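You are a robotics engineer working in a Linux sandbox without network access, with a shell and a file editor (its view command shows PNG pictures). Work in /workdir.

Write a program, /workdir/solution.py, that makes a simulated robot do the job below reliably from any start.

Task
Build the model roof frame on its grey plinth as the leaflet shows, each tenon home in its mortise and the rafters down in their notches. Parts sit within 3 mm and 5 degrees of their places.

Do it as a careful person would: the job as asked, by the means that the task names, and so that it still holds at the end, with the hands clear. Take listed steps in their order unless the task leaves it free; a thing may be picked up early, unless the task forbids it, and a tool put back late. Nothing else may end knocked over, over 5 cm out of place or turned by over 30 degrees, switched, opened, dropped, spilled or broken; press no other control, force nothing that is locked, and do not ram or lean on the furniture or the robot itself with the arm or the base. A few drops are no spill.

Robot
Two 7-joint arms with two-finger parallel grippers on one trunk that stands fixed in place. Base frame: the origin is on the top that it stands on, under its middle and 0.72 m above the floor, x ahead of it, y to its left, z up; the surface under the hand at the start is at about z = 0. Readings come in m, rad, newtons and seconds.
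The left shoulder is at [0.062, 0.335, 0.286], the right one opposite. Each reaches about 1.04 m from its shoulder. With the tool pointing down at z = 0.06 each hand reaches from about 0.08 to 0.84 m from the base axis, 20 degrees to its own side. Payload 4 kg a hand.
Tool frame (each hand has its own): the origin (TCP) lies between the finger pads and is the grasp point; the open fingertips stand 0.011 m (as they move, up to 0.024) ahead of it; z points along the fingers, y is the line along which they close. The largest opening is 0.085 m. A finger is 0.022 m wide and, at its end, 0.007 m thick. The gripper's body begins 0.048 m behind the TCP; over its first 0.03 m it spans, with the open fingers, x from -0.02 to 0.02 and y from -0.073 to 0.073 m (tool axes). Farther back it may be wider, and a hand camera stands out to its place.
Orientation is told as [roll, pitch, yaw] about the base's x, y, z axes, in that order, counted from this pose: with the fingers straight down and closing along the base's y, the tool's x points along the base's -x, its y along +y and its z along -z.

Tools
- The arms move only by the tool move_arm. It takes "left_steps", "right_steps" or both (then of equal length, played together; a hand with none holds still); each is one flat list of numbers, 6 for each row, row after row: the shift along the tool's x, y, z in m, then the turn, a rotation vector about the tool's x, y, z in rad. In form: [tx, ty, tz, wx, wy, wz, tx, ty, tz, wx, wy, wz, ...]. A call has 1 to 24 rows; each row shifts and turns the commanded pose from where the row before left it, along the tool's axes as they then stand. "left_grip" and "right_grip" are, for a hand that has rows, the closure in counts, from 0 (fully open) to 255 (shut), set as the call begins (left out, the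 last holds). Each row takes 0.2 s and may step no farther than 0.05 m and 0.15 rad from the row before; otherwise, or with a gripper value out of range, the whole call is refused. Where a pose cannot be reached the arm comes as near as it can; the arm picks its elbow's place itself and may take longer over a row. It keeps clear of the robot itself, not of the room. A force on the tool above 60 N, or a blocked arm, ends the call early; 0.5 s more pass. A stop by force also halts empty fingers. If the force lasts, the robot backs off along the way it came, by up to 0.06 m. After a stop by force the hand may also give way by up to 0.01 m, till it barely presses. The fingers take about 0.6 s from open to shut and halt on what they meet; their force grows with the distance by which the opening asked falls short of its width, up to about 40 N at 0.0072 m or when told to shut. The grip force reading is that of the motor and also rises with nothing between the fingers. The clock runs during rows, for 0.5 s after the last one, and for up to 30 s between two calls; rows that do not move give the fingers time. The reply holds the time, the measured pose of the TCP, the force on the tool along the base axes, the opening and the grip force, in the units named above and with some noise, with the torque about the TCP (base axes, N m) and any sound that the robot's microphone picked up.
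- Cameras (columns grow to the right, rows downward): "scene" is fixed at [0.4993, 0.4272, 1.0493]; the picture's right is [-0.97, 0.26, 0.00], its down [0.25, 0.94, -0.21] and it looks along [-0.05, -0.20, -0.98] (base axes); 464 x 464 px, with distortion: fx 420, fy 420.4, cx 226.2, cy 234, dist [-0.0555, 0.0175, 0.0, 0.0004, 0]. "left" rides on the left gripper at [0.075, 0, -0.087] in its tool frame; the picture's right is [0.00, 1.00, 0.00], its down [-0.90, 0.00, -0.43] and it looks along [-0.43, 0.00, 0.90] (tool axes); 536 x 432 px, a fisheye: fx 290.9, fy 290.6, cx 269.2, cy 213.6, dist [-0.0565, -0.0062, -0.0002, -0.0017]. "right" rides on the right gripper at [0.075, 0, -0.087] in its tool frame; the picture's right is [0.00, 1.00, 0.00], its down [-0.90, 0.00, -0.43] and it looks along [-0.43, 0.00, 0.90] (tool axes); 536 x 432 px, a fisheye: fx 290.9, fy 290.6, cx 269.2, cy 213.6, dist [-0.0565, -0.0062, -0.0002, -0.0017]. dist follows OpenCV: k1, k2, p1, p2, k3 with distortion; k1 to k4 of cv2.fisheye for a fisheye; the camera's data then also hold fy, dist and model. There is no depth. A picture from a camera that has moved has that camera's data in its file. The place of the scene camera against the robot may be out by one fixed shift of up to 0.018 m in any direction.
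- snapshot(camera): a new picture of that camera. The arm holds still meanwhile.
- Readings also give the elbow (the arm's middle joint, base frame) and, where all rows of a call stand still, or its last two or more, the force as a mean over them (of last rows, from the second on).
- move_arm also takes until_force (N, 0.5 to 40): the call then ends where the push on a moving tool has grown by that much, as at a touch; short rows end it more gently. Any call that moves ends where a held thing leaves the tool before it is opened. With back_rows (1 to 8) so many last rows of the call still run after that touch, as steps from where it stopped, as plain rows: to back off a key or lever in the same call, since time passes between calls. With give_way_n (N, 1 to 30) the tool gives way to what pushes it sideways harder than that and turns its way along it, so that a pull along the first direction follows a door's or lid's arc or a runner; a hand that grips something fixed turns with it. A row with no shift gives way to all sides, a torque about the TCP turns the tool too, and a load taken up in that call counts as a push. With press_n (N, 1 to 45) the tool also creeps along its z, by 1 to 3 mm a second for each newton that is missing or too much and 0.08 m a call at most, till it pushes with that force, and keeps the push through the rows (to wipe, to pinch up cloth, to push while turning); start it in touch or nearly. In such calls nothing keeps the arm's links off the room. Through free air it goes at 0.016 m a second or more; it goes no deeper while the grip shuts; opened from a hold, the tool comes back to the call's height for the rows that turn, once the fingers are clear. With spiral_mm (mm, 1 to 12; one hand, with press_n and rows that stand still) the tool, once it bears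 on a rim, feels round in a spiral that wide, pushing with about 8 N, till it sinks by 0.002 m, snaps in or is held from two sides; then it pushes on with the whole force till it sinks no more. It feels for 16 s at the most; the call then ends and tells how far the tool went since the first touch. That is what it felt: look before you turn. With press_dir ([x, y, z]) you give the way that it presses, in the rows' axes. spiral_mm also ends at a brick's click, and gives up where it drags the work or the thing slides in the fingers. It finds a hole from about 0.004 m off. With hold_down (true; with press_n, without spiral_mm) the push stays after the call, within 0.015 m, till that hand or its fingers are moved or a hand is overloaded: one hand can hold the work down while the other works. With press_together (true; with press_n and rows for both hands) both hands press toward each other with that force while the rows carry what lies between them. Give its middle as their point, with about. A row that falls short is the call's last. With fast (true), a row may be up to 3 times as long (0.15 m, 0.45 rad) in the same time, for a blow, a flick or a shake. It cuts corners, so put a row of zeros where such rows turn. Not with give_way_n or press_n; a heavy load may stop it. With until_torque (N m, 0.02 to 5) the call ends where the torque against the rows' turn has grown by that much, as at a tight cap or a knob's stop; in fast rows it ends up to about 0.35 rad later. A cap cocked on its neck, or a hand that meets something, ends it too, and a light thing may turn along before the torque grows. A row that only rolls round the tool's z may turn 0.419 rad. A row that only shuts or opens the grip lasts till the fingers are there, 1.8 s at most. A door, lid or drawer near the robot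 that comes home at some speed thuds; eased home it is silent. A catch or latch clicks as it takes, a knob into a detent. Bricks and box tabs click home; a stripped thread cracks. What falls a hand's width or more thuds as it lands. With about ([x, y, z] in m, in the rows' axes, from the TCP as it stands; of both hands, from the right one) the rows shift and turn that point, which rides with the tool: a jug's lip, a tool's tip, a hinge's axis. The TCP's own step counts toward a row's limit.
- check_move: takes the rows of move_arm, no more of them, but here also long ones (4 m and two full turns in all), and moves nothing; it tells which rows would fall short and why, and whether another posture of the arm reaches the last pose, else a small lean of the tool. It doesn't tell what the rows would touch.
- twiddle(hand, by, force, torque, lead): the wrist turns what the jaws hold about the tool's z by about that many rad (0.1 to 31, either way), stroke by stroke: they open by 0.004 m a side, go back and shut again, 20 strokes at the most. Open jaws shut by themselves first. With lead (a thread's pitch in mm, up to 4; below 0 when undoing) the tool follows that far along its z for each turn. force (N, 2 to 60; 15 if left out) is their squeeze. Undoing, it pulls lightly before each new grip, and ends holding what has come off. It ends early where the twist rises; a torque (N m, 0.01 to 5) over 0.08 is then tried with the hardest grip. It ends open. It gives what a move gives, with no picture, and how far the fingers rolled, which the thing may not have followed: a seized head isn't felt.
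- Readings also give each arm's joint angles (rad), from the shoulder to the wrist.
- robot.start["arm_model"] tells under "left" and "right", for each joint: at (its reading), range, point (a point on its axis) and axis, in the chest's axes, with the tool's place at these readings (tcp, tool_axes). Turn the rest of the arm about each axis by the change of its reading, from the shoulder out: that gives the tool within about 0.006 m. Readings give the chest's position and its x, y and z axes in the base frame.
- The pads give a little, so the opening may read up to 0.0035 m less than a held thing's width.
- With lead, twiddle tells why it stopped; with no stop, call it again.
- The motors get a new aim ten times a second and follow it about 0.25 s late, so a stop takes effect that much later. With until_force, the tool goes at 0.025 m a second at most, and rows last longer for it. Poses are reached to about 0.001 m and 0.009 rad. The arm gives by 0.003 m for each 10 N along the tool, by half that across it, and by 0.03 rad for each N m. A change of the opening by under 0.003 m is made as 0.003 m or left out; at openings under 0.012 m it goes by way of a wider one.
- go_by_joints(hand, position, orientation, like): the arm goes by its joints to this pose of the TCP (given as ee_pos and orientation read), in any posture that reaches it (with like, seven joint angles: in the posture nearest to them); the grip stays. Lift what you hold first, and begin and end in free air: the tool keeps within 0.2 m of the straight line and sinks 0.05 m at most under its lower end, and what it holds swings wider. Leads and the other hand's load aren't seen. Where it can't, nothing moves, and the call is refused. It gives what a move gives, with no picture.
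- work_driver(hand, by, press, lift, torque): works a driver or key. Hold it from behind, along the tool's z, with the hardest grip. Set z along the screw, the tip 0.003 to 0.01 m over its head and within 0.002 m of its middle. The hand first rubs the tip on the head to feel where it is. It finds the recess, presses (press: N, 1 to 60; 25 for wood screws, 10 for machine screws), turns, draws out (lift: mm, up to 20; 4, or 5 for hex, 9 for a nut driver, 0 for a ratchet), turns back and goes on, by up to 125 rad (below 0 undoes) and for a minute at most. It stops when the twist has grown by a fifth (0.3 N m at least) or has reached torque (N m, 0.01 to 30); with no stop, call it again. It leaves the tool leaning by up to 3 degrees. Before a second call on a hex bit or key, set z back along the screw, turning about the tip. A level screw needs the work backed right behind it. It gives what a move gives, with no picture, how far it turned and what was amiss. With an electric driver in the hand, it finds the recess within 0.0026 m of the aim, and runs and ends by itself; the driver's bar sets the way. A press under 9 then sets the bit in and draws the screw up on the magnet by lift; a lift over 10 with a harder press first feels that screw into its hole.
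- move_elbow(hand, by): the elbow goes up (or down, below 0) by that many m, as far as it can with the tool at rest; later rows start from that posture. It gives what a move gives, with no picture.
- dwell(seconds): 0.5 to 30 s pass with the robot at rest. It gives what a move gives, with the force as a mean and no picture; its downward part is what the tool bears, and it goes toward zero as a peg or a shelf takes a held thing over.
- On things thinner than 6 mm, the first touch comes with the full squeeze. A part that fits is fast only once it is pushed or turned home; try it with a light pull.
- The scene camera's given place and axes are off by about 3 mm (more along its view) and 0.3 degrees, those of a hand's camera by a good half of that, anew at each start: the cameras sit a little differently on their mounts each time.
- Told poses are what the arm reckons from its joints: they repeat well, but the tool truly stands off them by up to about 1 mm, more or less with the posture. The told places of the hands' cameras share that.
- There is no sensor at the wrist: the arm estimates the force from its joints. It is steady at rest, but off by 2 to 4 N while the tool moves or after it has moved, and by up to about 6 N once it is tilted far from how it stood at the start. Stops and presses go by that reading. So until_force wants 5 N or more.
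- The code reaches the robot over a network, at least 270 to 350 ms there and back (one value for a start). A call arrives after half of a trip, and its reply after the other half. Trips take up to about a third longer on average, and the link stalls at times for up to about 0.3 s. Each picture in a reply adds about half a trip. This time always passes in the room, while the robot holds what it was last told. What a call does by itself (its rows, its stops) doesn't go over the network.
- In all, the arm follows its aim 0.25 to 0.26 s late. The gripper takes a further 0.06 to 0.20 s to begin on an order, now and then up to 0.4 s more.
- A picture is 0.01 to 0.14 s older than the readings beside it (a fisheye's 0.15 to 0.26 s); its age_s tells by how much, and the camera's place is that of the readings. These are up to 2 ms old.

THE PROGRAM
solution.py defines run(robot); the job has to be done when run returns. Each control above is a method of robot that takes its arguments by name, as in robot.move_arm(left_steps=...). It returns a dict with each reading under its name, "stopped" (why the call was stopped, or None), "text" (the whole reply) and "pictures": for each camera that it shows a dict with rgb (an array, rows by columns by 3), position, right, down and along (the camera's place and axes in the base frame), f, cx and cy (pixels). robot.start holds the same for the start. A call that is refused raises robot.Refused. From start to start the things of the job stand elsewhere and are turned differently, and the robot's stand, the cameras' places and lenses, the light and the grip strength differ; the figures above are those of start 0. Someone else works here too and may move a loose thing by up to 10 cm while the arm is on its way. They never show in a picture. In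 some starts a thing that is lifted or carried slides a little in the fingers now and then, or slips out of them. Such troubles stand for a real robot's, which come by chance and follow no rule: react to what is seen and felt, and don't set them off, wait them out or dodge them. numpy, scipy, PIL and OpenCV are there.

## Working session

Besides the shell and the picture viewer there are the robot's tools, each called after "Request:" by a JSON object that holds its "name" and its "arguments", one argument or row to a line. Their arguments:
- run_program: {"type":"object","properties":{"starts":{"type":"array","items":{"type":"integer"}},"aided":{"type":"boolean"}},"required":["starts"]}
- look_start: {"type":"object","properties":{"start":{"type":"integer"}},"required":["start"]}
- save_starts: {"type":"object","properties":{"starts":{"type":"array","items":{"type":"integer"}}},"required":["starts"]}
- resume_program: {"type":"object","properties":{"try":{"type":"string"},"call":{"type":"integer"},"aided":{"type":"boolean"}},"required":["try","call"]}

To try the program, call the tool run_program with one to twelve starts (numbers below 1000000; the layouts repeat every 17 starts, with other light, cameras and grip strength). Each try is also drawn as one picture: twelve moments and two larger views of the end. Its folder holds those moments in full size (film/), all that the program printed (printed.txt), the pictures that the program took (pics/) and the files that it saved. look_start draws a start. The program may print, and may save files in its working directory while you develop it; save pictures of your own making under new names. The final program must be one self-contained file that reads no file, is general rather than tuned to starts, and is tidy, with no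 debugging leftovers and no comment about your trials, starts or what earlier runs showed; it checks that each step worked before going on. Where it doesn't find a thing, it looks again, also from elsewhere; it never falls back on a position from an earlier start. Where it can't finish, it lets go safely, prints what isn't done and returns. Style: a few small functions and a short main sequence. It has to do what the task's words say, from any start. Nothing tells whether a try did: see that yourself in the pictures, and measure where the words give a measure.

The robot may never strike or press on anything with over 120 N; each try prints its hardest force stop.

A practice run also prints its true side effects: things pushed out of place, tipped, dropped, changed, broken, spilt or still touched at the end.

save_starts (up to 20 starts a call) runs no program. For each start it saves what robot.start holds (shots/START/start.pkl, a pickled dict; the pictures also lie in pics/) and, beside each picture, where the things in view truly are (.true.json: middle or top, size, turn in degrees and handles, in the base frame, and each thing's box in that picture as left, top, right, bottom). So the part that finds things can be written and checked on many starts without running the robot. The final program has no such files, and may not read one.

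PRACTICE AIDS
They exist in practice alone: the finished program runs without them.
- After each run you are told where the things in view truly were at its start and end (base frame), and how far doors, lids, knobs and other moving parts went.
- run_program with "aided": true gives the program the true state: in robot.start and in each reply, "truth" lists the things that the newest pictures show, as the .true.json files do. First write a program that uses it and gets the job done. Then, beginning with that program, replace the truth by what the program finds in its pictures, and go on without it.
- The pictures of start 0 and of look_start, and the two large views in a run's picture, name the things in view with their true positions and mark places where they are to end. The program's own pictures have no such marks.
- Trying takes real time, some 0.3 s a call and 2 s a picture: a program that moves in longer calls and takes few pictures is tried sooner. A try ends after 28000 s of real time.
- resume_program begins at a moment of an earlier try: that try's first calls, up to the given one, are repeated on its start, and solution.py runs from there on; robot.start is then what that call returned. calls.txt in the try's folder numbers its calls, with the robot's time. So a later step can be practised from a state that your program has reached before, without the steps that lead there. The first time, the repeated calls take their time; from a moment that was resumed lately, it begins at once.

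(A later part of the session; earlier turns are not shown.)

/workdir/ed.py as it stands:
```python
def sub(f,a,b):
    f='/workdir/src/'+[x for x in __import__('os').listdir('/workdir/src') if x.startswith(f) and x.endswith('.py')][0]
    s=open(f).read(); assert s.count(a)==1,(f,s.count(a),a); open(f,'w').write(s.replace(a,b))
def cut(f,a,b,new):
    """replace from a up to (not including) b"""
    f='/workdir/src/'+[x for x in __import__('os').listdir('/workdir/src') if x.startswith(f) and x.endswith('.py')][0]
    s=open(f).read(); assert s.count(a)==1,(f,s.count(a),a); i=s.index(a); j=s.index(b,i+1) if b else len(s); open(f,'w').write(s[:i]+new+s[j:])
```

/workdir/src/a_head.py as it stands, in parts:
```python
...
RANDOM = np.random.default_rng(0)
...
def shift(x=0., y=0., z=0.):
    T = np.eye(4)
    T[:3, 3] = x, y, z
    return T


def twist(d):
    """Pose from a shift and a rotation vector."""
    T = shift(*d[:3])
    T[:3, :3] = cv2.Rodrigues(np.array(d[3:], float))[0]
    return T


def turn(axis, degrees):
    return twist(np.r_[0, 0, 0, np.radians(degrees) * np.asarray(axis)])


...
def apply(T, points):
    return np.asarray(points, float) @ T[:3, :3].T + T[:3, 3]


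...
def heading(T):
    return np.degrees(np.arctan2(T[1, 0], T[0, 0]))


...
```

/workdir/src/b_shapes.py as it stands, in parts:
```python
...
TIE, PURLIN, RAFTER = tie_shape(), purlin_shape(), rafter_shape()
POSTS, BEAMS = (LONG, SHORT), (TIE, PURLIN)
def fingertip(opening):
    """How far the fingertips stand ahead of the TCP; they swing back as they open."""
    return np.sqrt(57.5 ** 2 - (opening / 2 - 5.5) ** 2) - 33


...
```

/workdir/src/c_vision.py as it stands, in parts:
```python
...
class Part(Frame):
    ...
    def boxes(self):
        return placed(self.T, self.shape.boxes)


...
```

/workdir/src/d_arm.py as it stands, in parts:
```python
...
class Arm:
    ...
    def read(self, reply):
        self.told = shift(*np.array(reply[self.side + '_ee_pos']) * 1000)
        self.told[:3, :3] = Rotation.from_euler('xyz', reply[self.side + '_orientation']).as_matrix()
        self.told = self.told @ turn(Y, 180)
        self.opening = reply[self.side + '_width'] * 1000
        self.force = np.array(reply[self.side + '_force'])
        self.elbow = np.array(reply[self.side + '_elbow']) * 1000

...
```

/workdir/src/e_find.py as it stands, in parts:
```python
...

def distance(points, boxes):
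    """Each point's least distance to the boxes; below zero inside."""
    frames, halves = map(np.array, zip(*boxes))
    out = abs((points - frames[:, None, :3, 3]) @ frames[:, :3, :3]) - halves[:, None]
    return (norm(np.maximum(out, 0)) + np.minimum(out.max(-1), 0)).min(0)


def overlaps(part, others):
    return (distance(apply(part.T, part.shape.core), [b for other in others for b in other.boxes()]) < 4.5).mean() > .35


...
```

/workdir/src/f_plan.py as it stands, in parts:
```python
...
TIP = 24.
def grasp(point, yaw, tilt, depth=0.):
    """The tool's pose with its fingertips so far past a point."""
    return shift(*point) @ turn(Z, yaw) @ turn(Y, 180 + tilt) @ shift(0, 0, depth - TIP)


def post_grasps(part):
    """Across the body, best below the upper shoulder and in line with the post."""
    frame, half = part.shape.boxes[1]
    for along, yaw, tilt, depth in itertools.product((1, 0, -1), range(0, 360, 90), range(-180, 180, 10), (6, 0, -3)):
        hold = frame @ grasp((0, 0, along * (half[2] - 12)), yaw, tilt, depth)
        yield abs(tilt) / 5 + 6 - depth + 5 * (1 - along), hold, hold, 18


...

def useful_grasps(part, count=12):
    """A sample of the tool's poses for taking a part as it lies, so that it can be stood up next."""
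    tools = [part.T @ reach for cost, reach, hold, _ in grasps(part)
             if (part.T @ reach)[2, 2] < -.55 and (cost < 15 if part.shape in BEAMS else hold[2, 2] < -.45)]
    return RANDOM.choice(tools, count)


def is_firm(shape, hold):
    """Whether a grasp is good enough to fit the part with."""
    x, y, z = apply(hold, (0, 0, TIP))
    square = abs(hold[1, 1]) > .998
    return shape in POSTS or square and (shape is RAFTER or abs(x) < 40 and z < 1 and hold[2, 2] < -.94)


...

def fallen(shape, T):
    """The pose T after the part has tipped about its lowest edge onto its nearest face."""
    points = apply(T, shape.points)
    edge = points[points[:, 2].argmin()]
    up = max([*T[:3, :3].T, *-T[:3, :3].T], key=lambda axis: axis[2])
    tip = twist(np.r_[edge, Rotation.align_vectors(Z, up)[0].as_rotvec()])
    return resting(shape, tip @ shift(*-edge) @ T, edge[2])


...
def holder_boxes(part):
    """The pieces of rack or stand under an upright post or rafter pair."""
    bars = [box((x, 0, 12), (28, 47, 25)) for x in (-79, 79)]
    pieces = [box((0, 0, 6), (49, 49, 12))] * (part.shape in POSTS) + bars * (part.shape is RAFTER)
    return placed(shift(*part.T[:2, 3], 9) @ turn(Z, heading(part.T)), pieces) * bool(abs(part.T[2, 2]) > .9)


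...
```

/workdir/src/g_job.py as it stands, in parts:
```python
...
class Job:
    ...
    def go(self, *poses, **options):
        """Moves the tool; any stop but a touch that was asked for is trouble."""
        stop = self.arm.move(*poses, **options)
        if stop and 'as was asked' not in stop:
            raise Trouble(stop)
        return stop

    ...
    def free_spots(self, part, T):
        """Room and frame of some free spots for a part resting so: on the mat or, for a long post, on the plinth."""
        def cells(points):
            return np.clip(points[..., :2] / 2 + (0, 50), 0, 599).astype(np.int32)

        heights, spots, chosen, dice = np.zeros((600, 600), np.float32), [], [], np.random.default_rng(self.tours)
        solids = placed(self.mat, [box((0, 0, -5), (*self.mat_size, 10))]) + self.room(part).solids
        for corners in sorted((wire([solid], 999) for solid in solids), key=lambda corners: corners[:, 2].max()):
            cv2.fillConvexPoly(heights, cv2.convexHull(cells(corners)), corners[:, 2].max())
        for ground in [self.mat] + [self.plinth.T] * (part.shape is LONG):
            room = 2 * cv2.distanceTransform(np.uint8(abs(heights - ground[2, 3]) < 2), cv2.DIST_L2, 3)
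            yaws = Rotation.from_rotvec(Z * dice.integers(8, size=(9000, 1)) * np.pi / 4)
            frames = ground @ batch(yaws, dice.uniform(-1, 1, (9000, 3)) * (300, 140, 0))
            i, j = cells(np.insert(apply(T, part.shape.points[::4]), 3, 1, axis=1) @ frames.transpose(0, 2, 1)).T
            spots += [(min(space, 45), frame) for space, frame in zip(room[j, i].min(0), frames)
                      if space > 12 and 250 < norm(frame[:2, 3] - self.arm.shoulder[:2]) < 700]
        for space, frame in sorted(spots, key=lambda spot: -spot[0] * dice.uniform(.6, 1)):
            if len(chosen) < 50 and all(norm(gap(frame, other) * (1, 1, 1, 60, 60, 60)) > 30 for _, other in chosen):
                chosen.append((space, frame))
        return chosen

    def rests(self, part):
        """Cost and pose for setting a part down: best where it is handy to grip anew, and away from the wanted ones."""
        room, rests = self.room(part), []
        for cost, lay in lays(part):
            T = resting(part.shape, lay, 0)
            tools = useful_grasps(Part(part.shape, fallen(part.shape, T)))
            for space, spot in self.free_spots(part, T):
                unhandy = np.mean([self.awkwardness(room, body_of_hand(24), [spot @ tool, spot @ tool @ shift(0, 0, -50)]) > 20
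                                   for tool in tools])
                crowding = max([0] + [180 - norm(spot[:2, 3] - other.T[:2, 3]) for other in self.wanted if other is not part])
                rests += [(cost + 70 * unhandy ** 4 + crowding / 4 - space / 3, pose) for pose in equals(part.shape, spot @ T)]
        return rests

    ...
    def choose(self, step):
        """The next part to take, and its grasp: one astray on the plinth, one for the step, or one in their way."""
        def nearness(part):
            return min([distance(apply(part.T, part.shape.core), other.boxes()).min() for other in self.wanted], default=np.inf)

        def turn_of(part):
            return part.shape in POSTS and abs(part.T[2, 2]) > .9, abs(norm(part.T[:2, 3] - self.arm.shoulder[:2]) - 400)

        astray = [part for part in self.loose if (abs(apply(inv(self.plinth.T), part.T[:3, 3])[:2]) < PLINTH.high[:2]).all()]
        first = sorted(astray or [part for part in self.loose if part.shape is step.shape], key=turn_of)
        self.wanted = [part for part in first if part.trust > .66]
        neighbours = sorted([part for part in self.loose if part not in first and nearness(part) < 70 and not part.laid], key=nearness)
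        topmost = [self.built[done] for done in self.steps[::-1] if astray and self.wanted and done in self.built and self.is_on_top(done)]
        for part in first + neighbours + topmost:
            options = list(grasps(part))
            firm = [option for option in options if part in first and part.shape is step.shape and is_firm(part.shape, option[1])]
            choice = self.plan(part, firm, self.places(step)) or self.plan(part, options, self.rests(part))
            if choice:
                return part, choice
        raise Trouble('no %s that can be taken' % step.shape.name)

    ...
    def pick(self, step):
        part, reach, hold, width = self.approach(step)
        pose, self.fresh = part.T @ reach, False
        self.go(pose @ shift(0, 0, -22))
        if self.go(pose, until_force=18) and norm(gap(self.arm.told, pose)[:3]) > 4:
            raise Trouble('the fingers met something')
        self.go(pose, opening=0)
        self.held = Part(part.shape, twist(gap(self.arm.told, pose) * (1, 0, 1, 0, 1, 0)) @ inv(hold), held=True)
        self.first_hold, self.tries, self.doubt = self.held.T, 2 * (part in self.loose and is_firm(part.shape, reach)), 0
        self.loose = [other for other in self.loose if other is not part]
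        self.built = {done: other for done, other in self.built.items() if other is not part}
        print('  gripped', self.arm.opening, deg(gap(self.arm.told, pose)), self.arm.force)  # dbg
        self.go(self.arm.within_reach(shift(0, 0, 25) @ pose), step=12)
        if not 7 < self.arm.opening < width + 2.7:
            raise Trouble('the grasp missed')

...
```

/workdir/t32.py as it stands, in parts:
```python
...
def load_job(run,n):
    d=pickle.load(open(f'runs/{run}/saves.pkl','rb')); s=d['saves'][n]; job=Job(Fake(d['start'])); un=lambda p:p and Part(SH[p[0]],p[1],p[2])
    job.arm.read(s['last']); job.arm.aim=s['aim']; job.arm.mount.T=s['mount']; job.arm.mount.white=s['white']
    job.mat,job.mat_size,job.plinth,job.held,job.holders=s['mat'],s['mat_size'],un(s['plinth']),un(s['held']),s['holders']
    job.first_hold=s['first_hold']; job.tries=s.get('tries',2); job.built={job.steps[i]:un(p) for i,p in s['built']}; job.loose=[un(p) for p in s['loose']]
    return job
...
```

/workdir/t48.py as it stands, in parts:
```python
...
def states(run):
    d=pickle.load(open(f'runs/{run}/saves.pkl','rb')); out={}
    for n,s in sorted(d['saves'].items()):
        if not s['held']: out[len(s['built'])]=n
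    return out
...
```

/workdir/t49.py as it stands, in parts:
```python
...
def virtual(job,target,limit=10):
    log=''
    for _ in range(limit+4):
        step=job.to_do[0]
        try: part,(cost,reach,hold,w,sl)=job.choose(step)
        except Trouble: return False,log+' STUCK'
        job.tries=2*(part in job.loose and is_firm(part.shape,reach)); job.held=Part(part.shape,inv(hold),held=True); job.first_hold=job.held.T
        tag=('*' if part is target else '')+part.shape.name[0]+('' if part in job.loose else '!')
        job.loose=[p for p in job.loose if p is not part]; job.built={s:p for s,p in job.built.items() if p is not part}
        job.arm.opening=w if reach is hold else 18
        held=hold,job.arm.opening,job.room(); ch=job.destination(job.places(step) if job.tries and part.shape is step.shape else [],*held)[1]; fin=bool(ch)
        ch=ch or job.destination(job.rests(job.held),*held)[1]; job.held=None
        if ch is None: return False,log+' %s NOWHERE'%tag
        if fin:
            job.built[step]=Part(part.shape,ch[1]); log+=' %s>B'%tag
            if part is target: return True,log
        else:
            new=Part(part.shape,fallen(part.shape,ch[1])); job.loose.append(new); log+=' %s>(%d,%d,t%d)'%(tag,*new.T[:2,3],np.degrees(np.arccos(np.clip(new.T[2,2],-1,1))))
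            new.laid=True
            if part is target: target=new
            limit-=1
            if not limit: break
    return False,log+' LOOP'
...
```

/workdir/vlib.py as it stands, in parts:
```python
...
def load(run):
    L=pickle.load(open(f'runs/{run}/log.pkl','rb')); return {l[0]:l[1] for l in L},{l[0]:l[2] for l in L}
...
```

View /workdir/v.png

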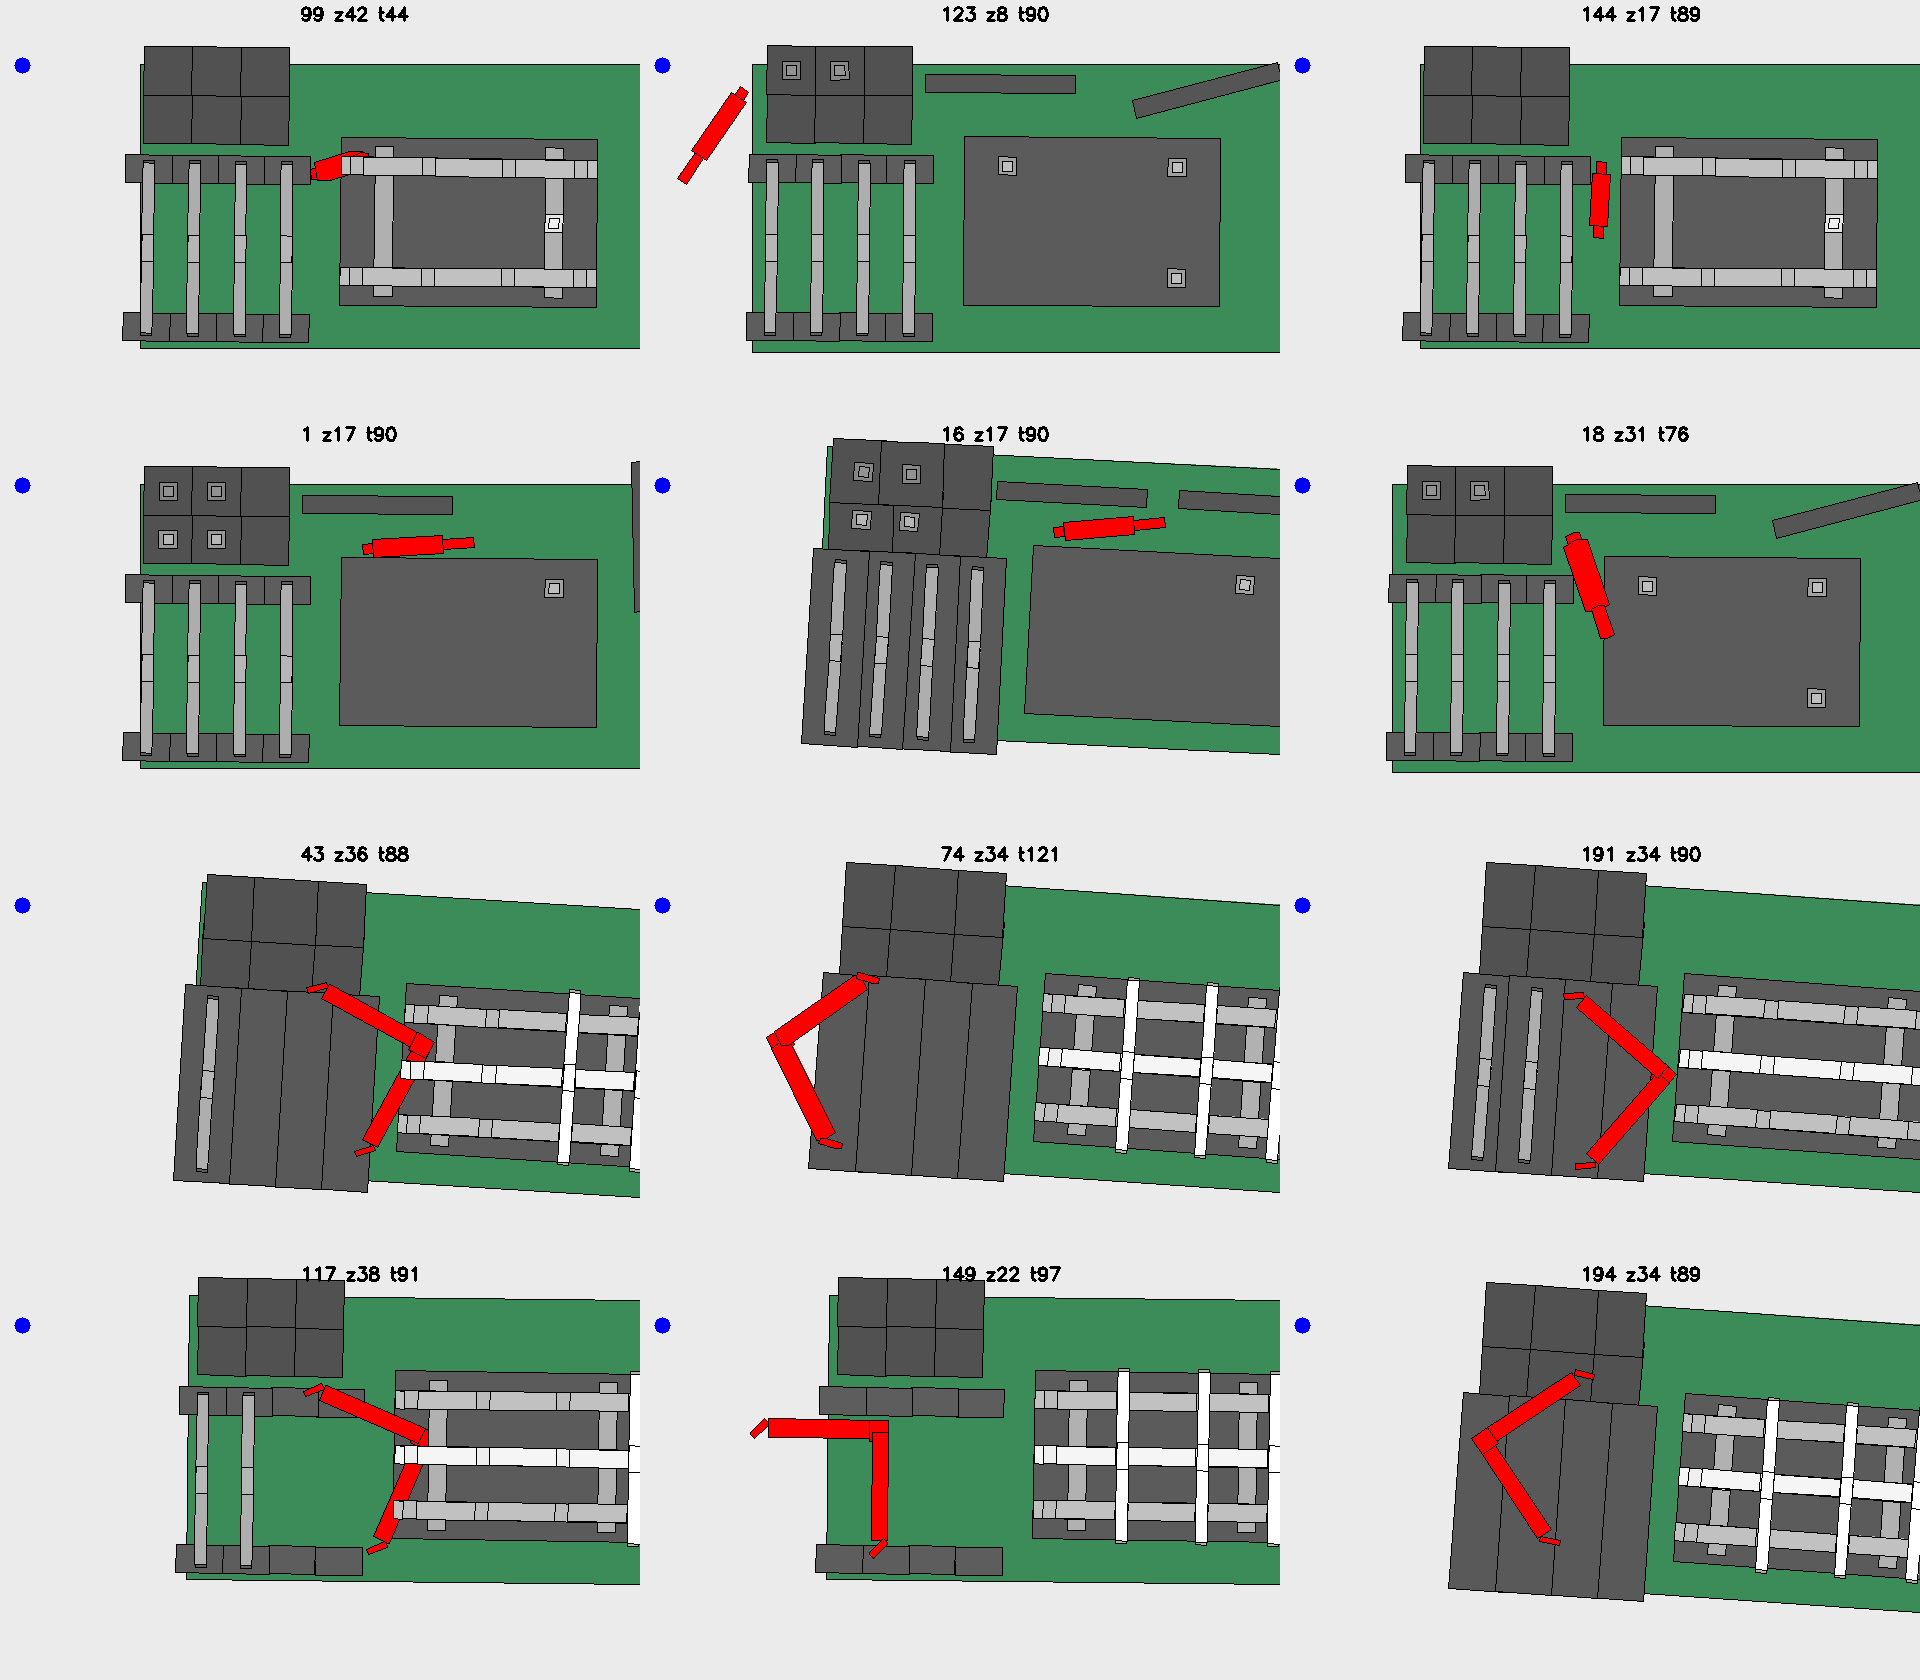

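```bash
cd /workdir && python - <<'E'
from ed import *
cut('f','def post_grasps(part):','def useful_grasps(part','''def bar_grasps(part, frame, half):
    """Across the upper face of a bar. One that is hard to get at turns into fingers that lean or stand askew."""
    face = max(range(0, 360, 90), key=lambda roll: (part.T @ frame @ turn(X, roll))[2, 2])
    wide, tall = half[:0:-1] if face % 180 else half[1:]
    turns = [(lean, 0) for lean in range(-24, 25, 3)] + [(0, skew) for skew in (-45, -30, 30, 45)]
    for (lean, skew), catch in itertools.product(turns, (13, 10, 7.5, 5.5)):
        sin, cos = abs(np.sin(np.radians(lean))), np.cos(np.radians(lean))
        width = 2 * (wide * cos + tall * sin) / np.cos(np.radians(skew)) + 22 * abs(np.tan(np.radians(skew)))
        upright, leaning = frame @ turn(X, face), frame @ turn(X, face + lean)
        for along, yaw, tilt in itertools.product(np.linspace(-.75, .75, 7) / (1 + abs(skew) / 90), (0, 180), range(-45, 46, 15)):
            point = along * half[0], 0, tall * cos - wide * sin - catch + 11 * abs(np.sin(np.radians(tilt)))
            cost = abs(lean) + abs(skew) + abs(tilt) / 4 + 10 * abs(along) + (abs(catch - 5.5 - abs(tilt) / 15) if face else 90 / catch - 7)
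            yield cost, leaning @ grasp(point, yaw + skew, tilt), upright @ grasp(point, yaw, tilt), width


def post_grasps(part):
    """Across the body, best below the upper shoulder and in line with the post; a lying post also as a bar."""
    frame, half = part.shape.boxes[1]
    for along, yaw, tilt, depth in itertools.product((1, 0, -1), range(0, 360, 90), range(-180, 180, 10), (6, 0, -3)):
        hold = frame @ grasp((0, 0, along * (half[2] - 12)), yaw, tilt, depth)
        yield abs(tilt) / 5 + 6 - depth + 5 * (1 - along), hold, hold, 18
    if abs(part.T[2, 2]) < .8:
        yield from ((cost + 40, *rest) for cost, *rest in bar_grasps(part, frame @ turn(Y, 90), half[::-1]))


def rafter_grasps(part):
    """By the faces at the apex, or else by the edges of a leg, best slanting from the apex."""
    for yaw, tilt in itertools.product((0, 180), range(-50, 51, 10)):
        yield abs(tilt) / 5, *[grasp((0, 0, 39), yaw, tilt)] * 2, 12
    for (leg, _), side, along, yaw, tilt in itertools.product(RAFTER.boxes[:2], (-90, 90), range(-40, 41, 16), (0, 180), range(-60, 61, 10)):
        hold = leg @ turn(X, side) @ grasp((along, 0, 11 * abs(np.sin(np.radians(tilt))) - 4), yaw, tilt)
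        yield 35 + 20 * hold[2, 2] + along * leg[0, 3] / 400, hold, hold, 16.4


def beam_grasps(part):
    """As a bar, or with the fingers in two notches."""
    yield from bar_grasps(part, np.eye(4), part.shape.high)
    for yaw, tilt in itertools.product((90, 270) * (part.shape is PURLIN), [*range(-55, -10, 5), *range(15, 60, 5)]):
        in_notches = grasp((0, 0, 3.2), yaw, tilt, TIP - fingertip(66)) @ shift(11 * np.sign(tilt), 0, 0)
        yield 10 + abs(tilt) / 5, in_notches, in_notches, 67


def grasps(part):
    """Cost, the tool's pose on the part before and after the fingers shut, and the width between them."""
    return (post_grasps if part.shape in POSTS else beam_grasps if part.shape in BEAMS else rafter_grasps)(part)


''')
cut('f','def is_firm(shape, hold):','def fallen(','''def is_firm(shape, reach, hold):
    """Whether a grasp is good enough to fit the part with."""
    x, y, z = apply(reach, (0, 0, TIP))
    square = abs(reach[1, 1]) > .998
    return reach is hold if shape in POSTS else square and (shape is RAFTER or abs(x) < 40 and z < 1 and reach[2, 2] < -.94)


def lays(part):
    """Cost and pose for letting a part go. From a slant it falls onto its nearest face."""
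    if part.shape in POSTS:
        return [(50, turn(Y, 90)), (90, turn(Y, 65)), (110, turn(Y, 115)), (150, np.eye(4))]
    if part.shape is RAFTER:
        return [(50, np.eye(4)), (100, turn(X, 90)), (140, turn(X, 60)), (140, turn(X, 120))]
    up = -part.T[2] if part.held else part.T[2]
    lying = 90 * round(np.arctan2(abs(up[1]), up[2]) / (np.pi / 2))
    return [(12, turn(X, lying - 50)), (100, turn(X, lying))] if lying else [(50, np.eye(4))]


''')
sub('g',"is_firm(part.shape, option[1])","is_firm(part.shape, *option[1:3])")
sub('g',"is_firm(part.shape, reach))","is_firm(part.shape, reach, hold))")
sub('g',"self.arm.shoulder[:2]) < 700]","self.arm.shoulder[:2]) < 780]")
s=open('t49.py').read().replace("is_firm(part.shape,reach)","is_firm(part.shape,reach,hold)"); open('t49.py','w').write(s)
s=open('t32.py').read().replace("    job.first_hold=s[","    job.holders=[b for p in map(un,d['saves'][min(d['saves'])]['loose']) for b in holder_boxes(p)] if run<'018' else job.holders\n    job.first_hold=s["); open('t32.py','w').write(s)
E
python t48.py; export OMP_NUM_THREADS=1 OPENBLAS_NUM_THREADS=1; nohup python t49.py lsr 0 2 > o49a.txt 2>&1 &
cd /workdir; export OMP_NUM_THREADS=1 OPENBLAS_NUM_THREADS=1; nohup python t49.py lsr 1 2 > o49b.txt 2>&1 &
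sleep 500; cut -c1-200 /workdir/o49a.txt /workdir/o49b.txt | grep -v '^OK'; cat /workdir/o49[ab].txt | wc -l
```

```text
l 80 off table 3 upright 7
t 40 off table 0 upright 35
n 60 off table 0 upright 39
s 40 off table 6 upright 1
r 80 off table 0 upright 30
13
```

```bash
cd /workdir && pkill -f t49.py; python - <<'E'
from ed import *
cut('g',"        for space, frame in sorted(spots, key=lambda spot: -spot[0] * dice","    def rests(self, part):","""        for space, frame in sorted(spots, key=lambda spot: -spot[0] * dice.uniform(.6, 1)):
            chosen.setdefault((*frame[:2, 3] // 35, round(heading(frame))), (space, frame))
        return list(chosen.values())[:60]

""")
sub('g',"np.float32), [], [], np.random","np.float32), [], {}, np.random")
E
export OMP_NUM_THREADS=1 OPENBLAS_NUM_THREADS=1; python -m cProfile -s tottime t49.py x 0 1 62 2>&1 | head -32 | cut -c1-150
```

```text
OK   l 62 step 2 at [242 235  42] rel [-254   36] t90  *l>(450,192,t90) *l>B 61s
         20519393 function calls (20494116 primitive calls) in 62.046 seconds

   Ordered by: internal time

   ncalls  tottime  percall  cumtime  percall filename:lineno(function)
   152654   29.774    0.000   29.774    0.000 {method 'reduce' of 'numpy.ufunc' objects}
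    19026   12.036    0.001   43.001    0.002 e_find.py:282(distance)
   314978    2.797    0.000    4.188    0.000 _index_tricks_impl.py:344(__getitem__)
   313307    1.734    0.000    1.734    0.000 {Rodrigues}
    64736    1.721    0.000   10.018    0.000 _linalg.py:2623(norm)
   313298    0.911    0.000    8.697    0.000 a_head.py:30(turn)
   624248    0.883    0.000    1.235    0.000 _twodim_base_impl.py:176(eye)
   313307    0.821    0.000    3.595    0.000 a_head.py:23(twist)
     9490    0.785    0.000   46.012    0.005 f_plan.py:144(gap_to)
  1934795    0.628    0.000    0.628    0.000 {built-in method numpy.array}
   144672    0.623    0.000    8.919    0.000 f_plan.py:52(grasp)
   529975    0.592    0.000    0.592    0.000 {built-in method builtins.abs}
    44162    0.591    0.000    0.611    0.000 a_head.py:50(apply)
    36831    0.568    0.000    1.804    0.000 numeric.py:1556(cross)
    18411    0.562    0.000    3.871    0.000 d_arm.py:33(posture)
   624228    0.535    0.000    1.769    0.000 a_head.py:17(shift)
    65864    0.463    0.000    8.694    0.000 f_plan.py:57(bar_grasps)
  3502491    0.451    0.000    0.451    0.000 {built-in method builtins.isinstance}
   223454    0.450    0.000    0.681    0.000 numeric.py:1420(normalize_axis_tuple)
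  2572521    0.333    0.000    0.333    0.000 {method 'append' of 'list' objects}
     9570    0.316    0.000    0.554    0.000 _linalg.py:557(inv)
   111727    0.307    0.000    1.132    0.000 numeric.py:1482(moveaxis)
   624256    0.228    0.000    0.228    0.000 {built-in method numpy.zeros}
        8    0.206    0.026    0.826    0.103 g_job.py:223(free_spots)
      584    0.167    0.000    0.184    0.000 g_job.py:225(cells)
  1490615    0.155    0.000    0.155    0.000 {built-in method _operator.index}
```

```bash
cd /workdir && pgrep -fa t49.py; python - <<'E'
from ed import *
cut('e','def distance(points, boxes):','def overlaps(','''def distance(points, boxes):
    """Each point's least distance to the boxes; below zero inside."""
    frames, halves = (np.array(a, np.float32) for a in zip(*boxes))
    out = abs(frames[:, :3, :3].transpose(0, 2, 1) @ (np.float32(points.T) - frames[:, :3, 3:])) - halves[..., None]
    return (np.sqrt((np.maximum(out, 0) ** 2).sum(1)) + np.minimum(out.max(1), 0)).min(0)


''')
sub('a','''def turn(axis, degrees):
    return twist(np.r_[0, 0, 0, np.radians(degrees) * np.asarray(axis)])''','''def turn(axis, degrees):
    return twist([0, 0, 0, *np.radians(degrees) * np.asarray(axis)])''')
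E
export OMP_NUM_THREADS=1 OPENBLAS_NUM_THREADS=1; python -m cProfile -s tottime t49.py x 0 1 62 2>&1 | head -18 | cut -c1-150
```

```text
OK   l 62 step 2 at [242 235  42] rel [-254   36] t90  *l>(450,192,t90) *l>B 20s
         11433750 function calls (11408473 primitive calls) in 21.219 seconds

   Ordered by: internal time

   ncalls  tottime  percall  cumtime  percall filename:lineno(function)
    19026    7.381    0.000    8.671    0.000 e_find.py:282(distance)
   152654    1.651    0.000    1.651    0.000 {method 'reduce' of 'numpy.ufunc' objects}
   313307    1.586    0.000    1.586    0.000 {Rodrigues}
   313298    0.946    0.000    4.004    0.000 a_head.py:30(turn)
   624248    0.815    0.000    1.121    0.000 _twodim_base_impl.py:176(eye)
   144672    0.610    0.000    4.912    0.000 f_plan.py:52(grasp)
   406357    0.525    0.000    0.525    0.000 {built-in method numpy.array}
     9490    0.517    0.000   10.743    0.001 f_plan.py:144(gap_to)
   624228    0.509    0.000    1.631    0.000 a_head.py:17(shift)
   313307    0.469    0.000    3.024    0.000 a_head.py:23(twist)
    36831    0.467    0.000    1.537    0.000 numeric.py:1556(cross)
    44162    0.443    0.000    0.457    0.000 a_head.py:50(apply)
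```

```bash
cd /workdir; export OMP_NUM_THREADS=1 OPENBLAS_NUM_THREADS=1; (python t49.py lsr 0 2 > o49a.txt 2>&1 & python t49.py lsr 1 2 > o49b.txt 2>&1; wait); echo done
```

```text
Still running in the background as job /tmp/bash_jobs.1000/7cb7461b8272 (pid 8272).
```

```bash
cd /workdir; cat o49a.txt o49b.txt | cut -c1-6 | sort | uniq -c; grep -h FAIL o49a.txt o49b.txt | cut -c1-200
```

```text
      3 FAIL l
      3 FAIL s
     54 OK   l
     56 OK   r
     20 OK   s
FAIL s 144 step 9 at [360 200  18] rel [-149   21] t89  r>(536,300,t0) STUCK 110s
FAIL s 218 step 8 at [414 246  18] rel [-146   54] t90  s>B r>(613,311,t0) STUCK 163s
FAIL l 272 step 2 at [338 188  18] rel [-154    9] t90  l>B r>(659,169,t0) STUCK 140s
FAIL l 1 step 1 at [459 274  18] rel [-51  96] t90  l>B l>B t>(581,315,t0) STUCK 154s
FAIL s 69 step 9 at [479 213  40] rel [-84   9] t89  r>(643,329,t0) s!>(764,161,t89) n!>(800,216,t0) t!>(727,166,t0) *s>(763,283,t90) t>B n>(800,216,t0) n>(800,216,t0) n>(829,214,t0) n>(800,216,t0) n>
FAIL l 107 step 2 at [411 224  18] rel [-151   18] t90  l>B r>(615,309,t0) t>(726,206,t0) STUCK 227s
```

```bash
cd /workdir; sleep 420; cat o49a.txt o49b.txt | cut -c1-6 | sort | uniq -c; grep -h FAIL o49a.txt o49b.txt | cut -c1-200; grep -h OK o49a.txt o49b.txt | awk '{n=gsub(/>\(/,""); c[$2" "n]++} END{for(k in c) print k,c[k]}' | sort; pgrep -fa t49.py
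```

```text
      4 FAIL l
      3 FAIL s
     61 OK   l
     64 OK   r
     24 OK   s
FAIL s 144 step 9 at [360 200  18] rel [-149   21] t89  r>(536,300,t0) STUCK 110s
FAIL s 218 step 8 at [414 246  18] rel [-146   54] t90  s>B r>(613,311,t0) STUCK 163s
FAIL l 272 step 2 at [338 188  18] rel [-154    9] t90  l>B r>(659,169,t0) STUCK 140s
FAIL l 1 step 1 at [459 274  18] rel [-51  96] t90  l>B l>B t>(581,315,t0) STUCK 154s
FAIL s 69 step 9 at [479 213  40] rel [-84   9] t89  r>(643,329,t0) s!>(764,161,t89) n!>(800,216,t0) t!>(727,166,t0) *s>(763,283,t90) t>B n>(800,216,t0) n>(800,216,t0) n>(829,214,t0) n>(800,216,t0) n>
FAIL l 107 step 2 at [411 224  18] rel [-151   18] t90  l>B r>(615,309,t0) t>(726,206,t0) STUCK 227s
FAIL l 135 step 0 at [460 269  18] rel [-36 103] t90  l>B l>B l>B t>(654,140,t0) t>(596,303,t0) STUCK 183s
l 0 29
l 1 30
l 2 2
r 0 31
r 1 15
r 2 18
s 0 14
s 1 6
s 2 1
s 3 1
s 4 1
s 5 1
```

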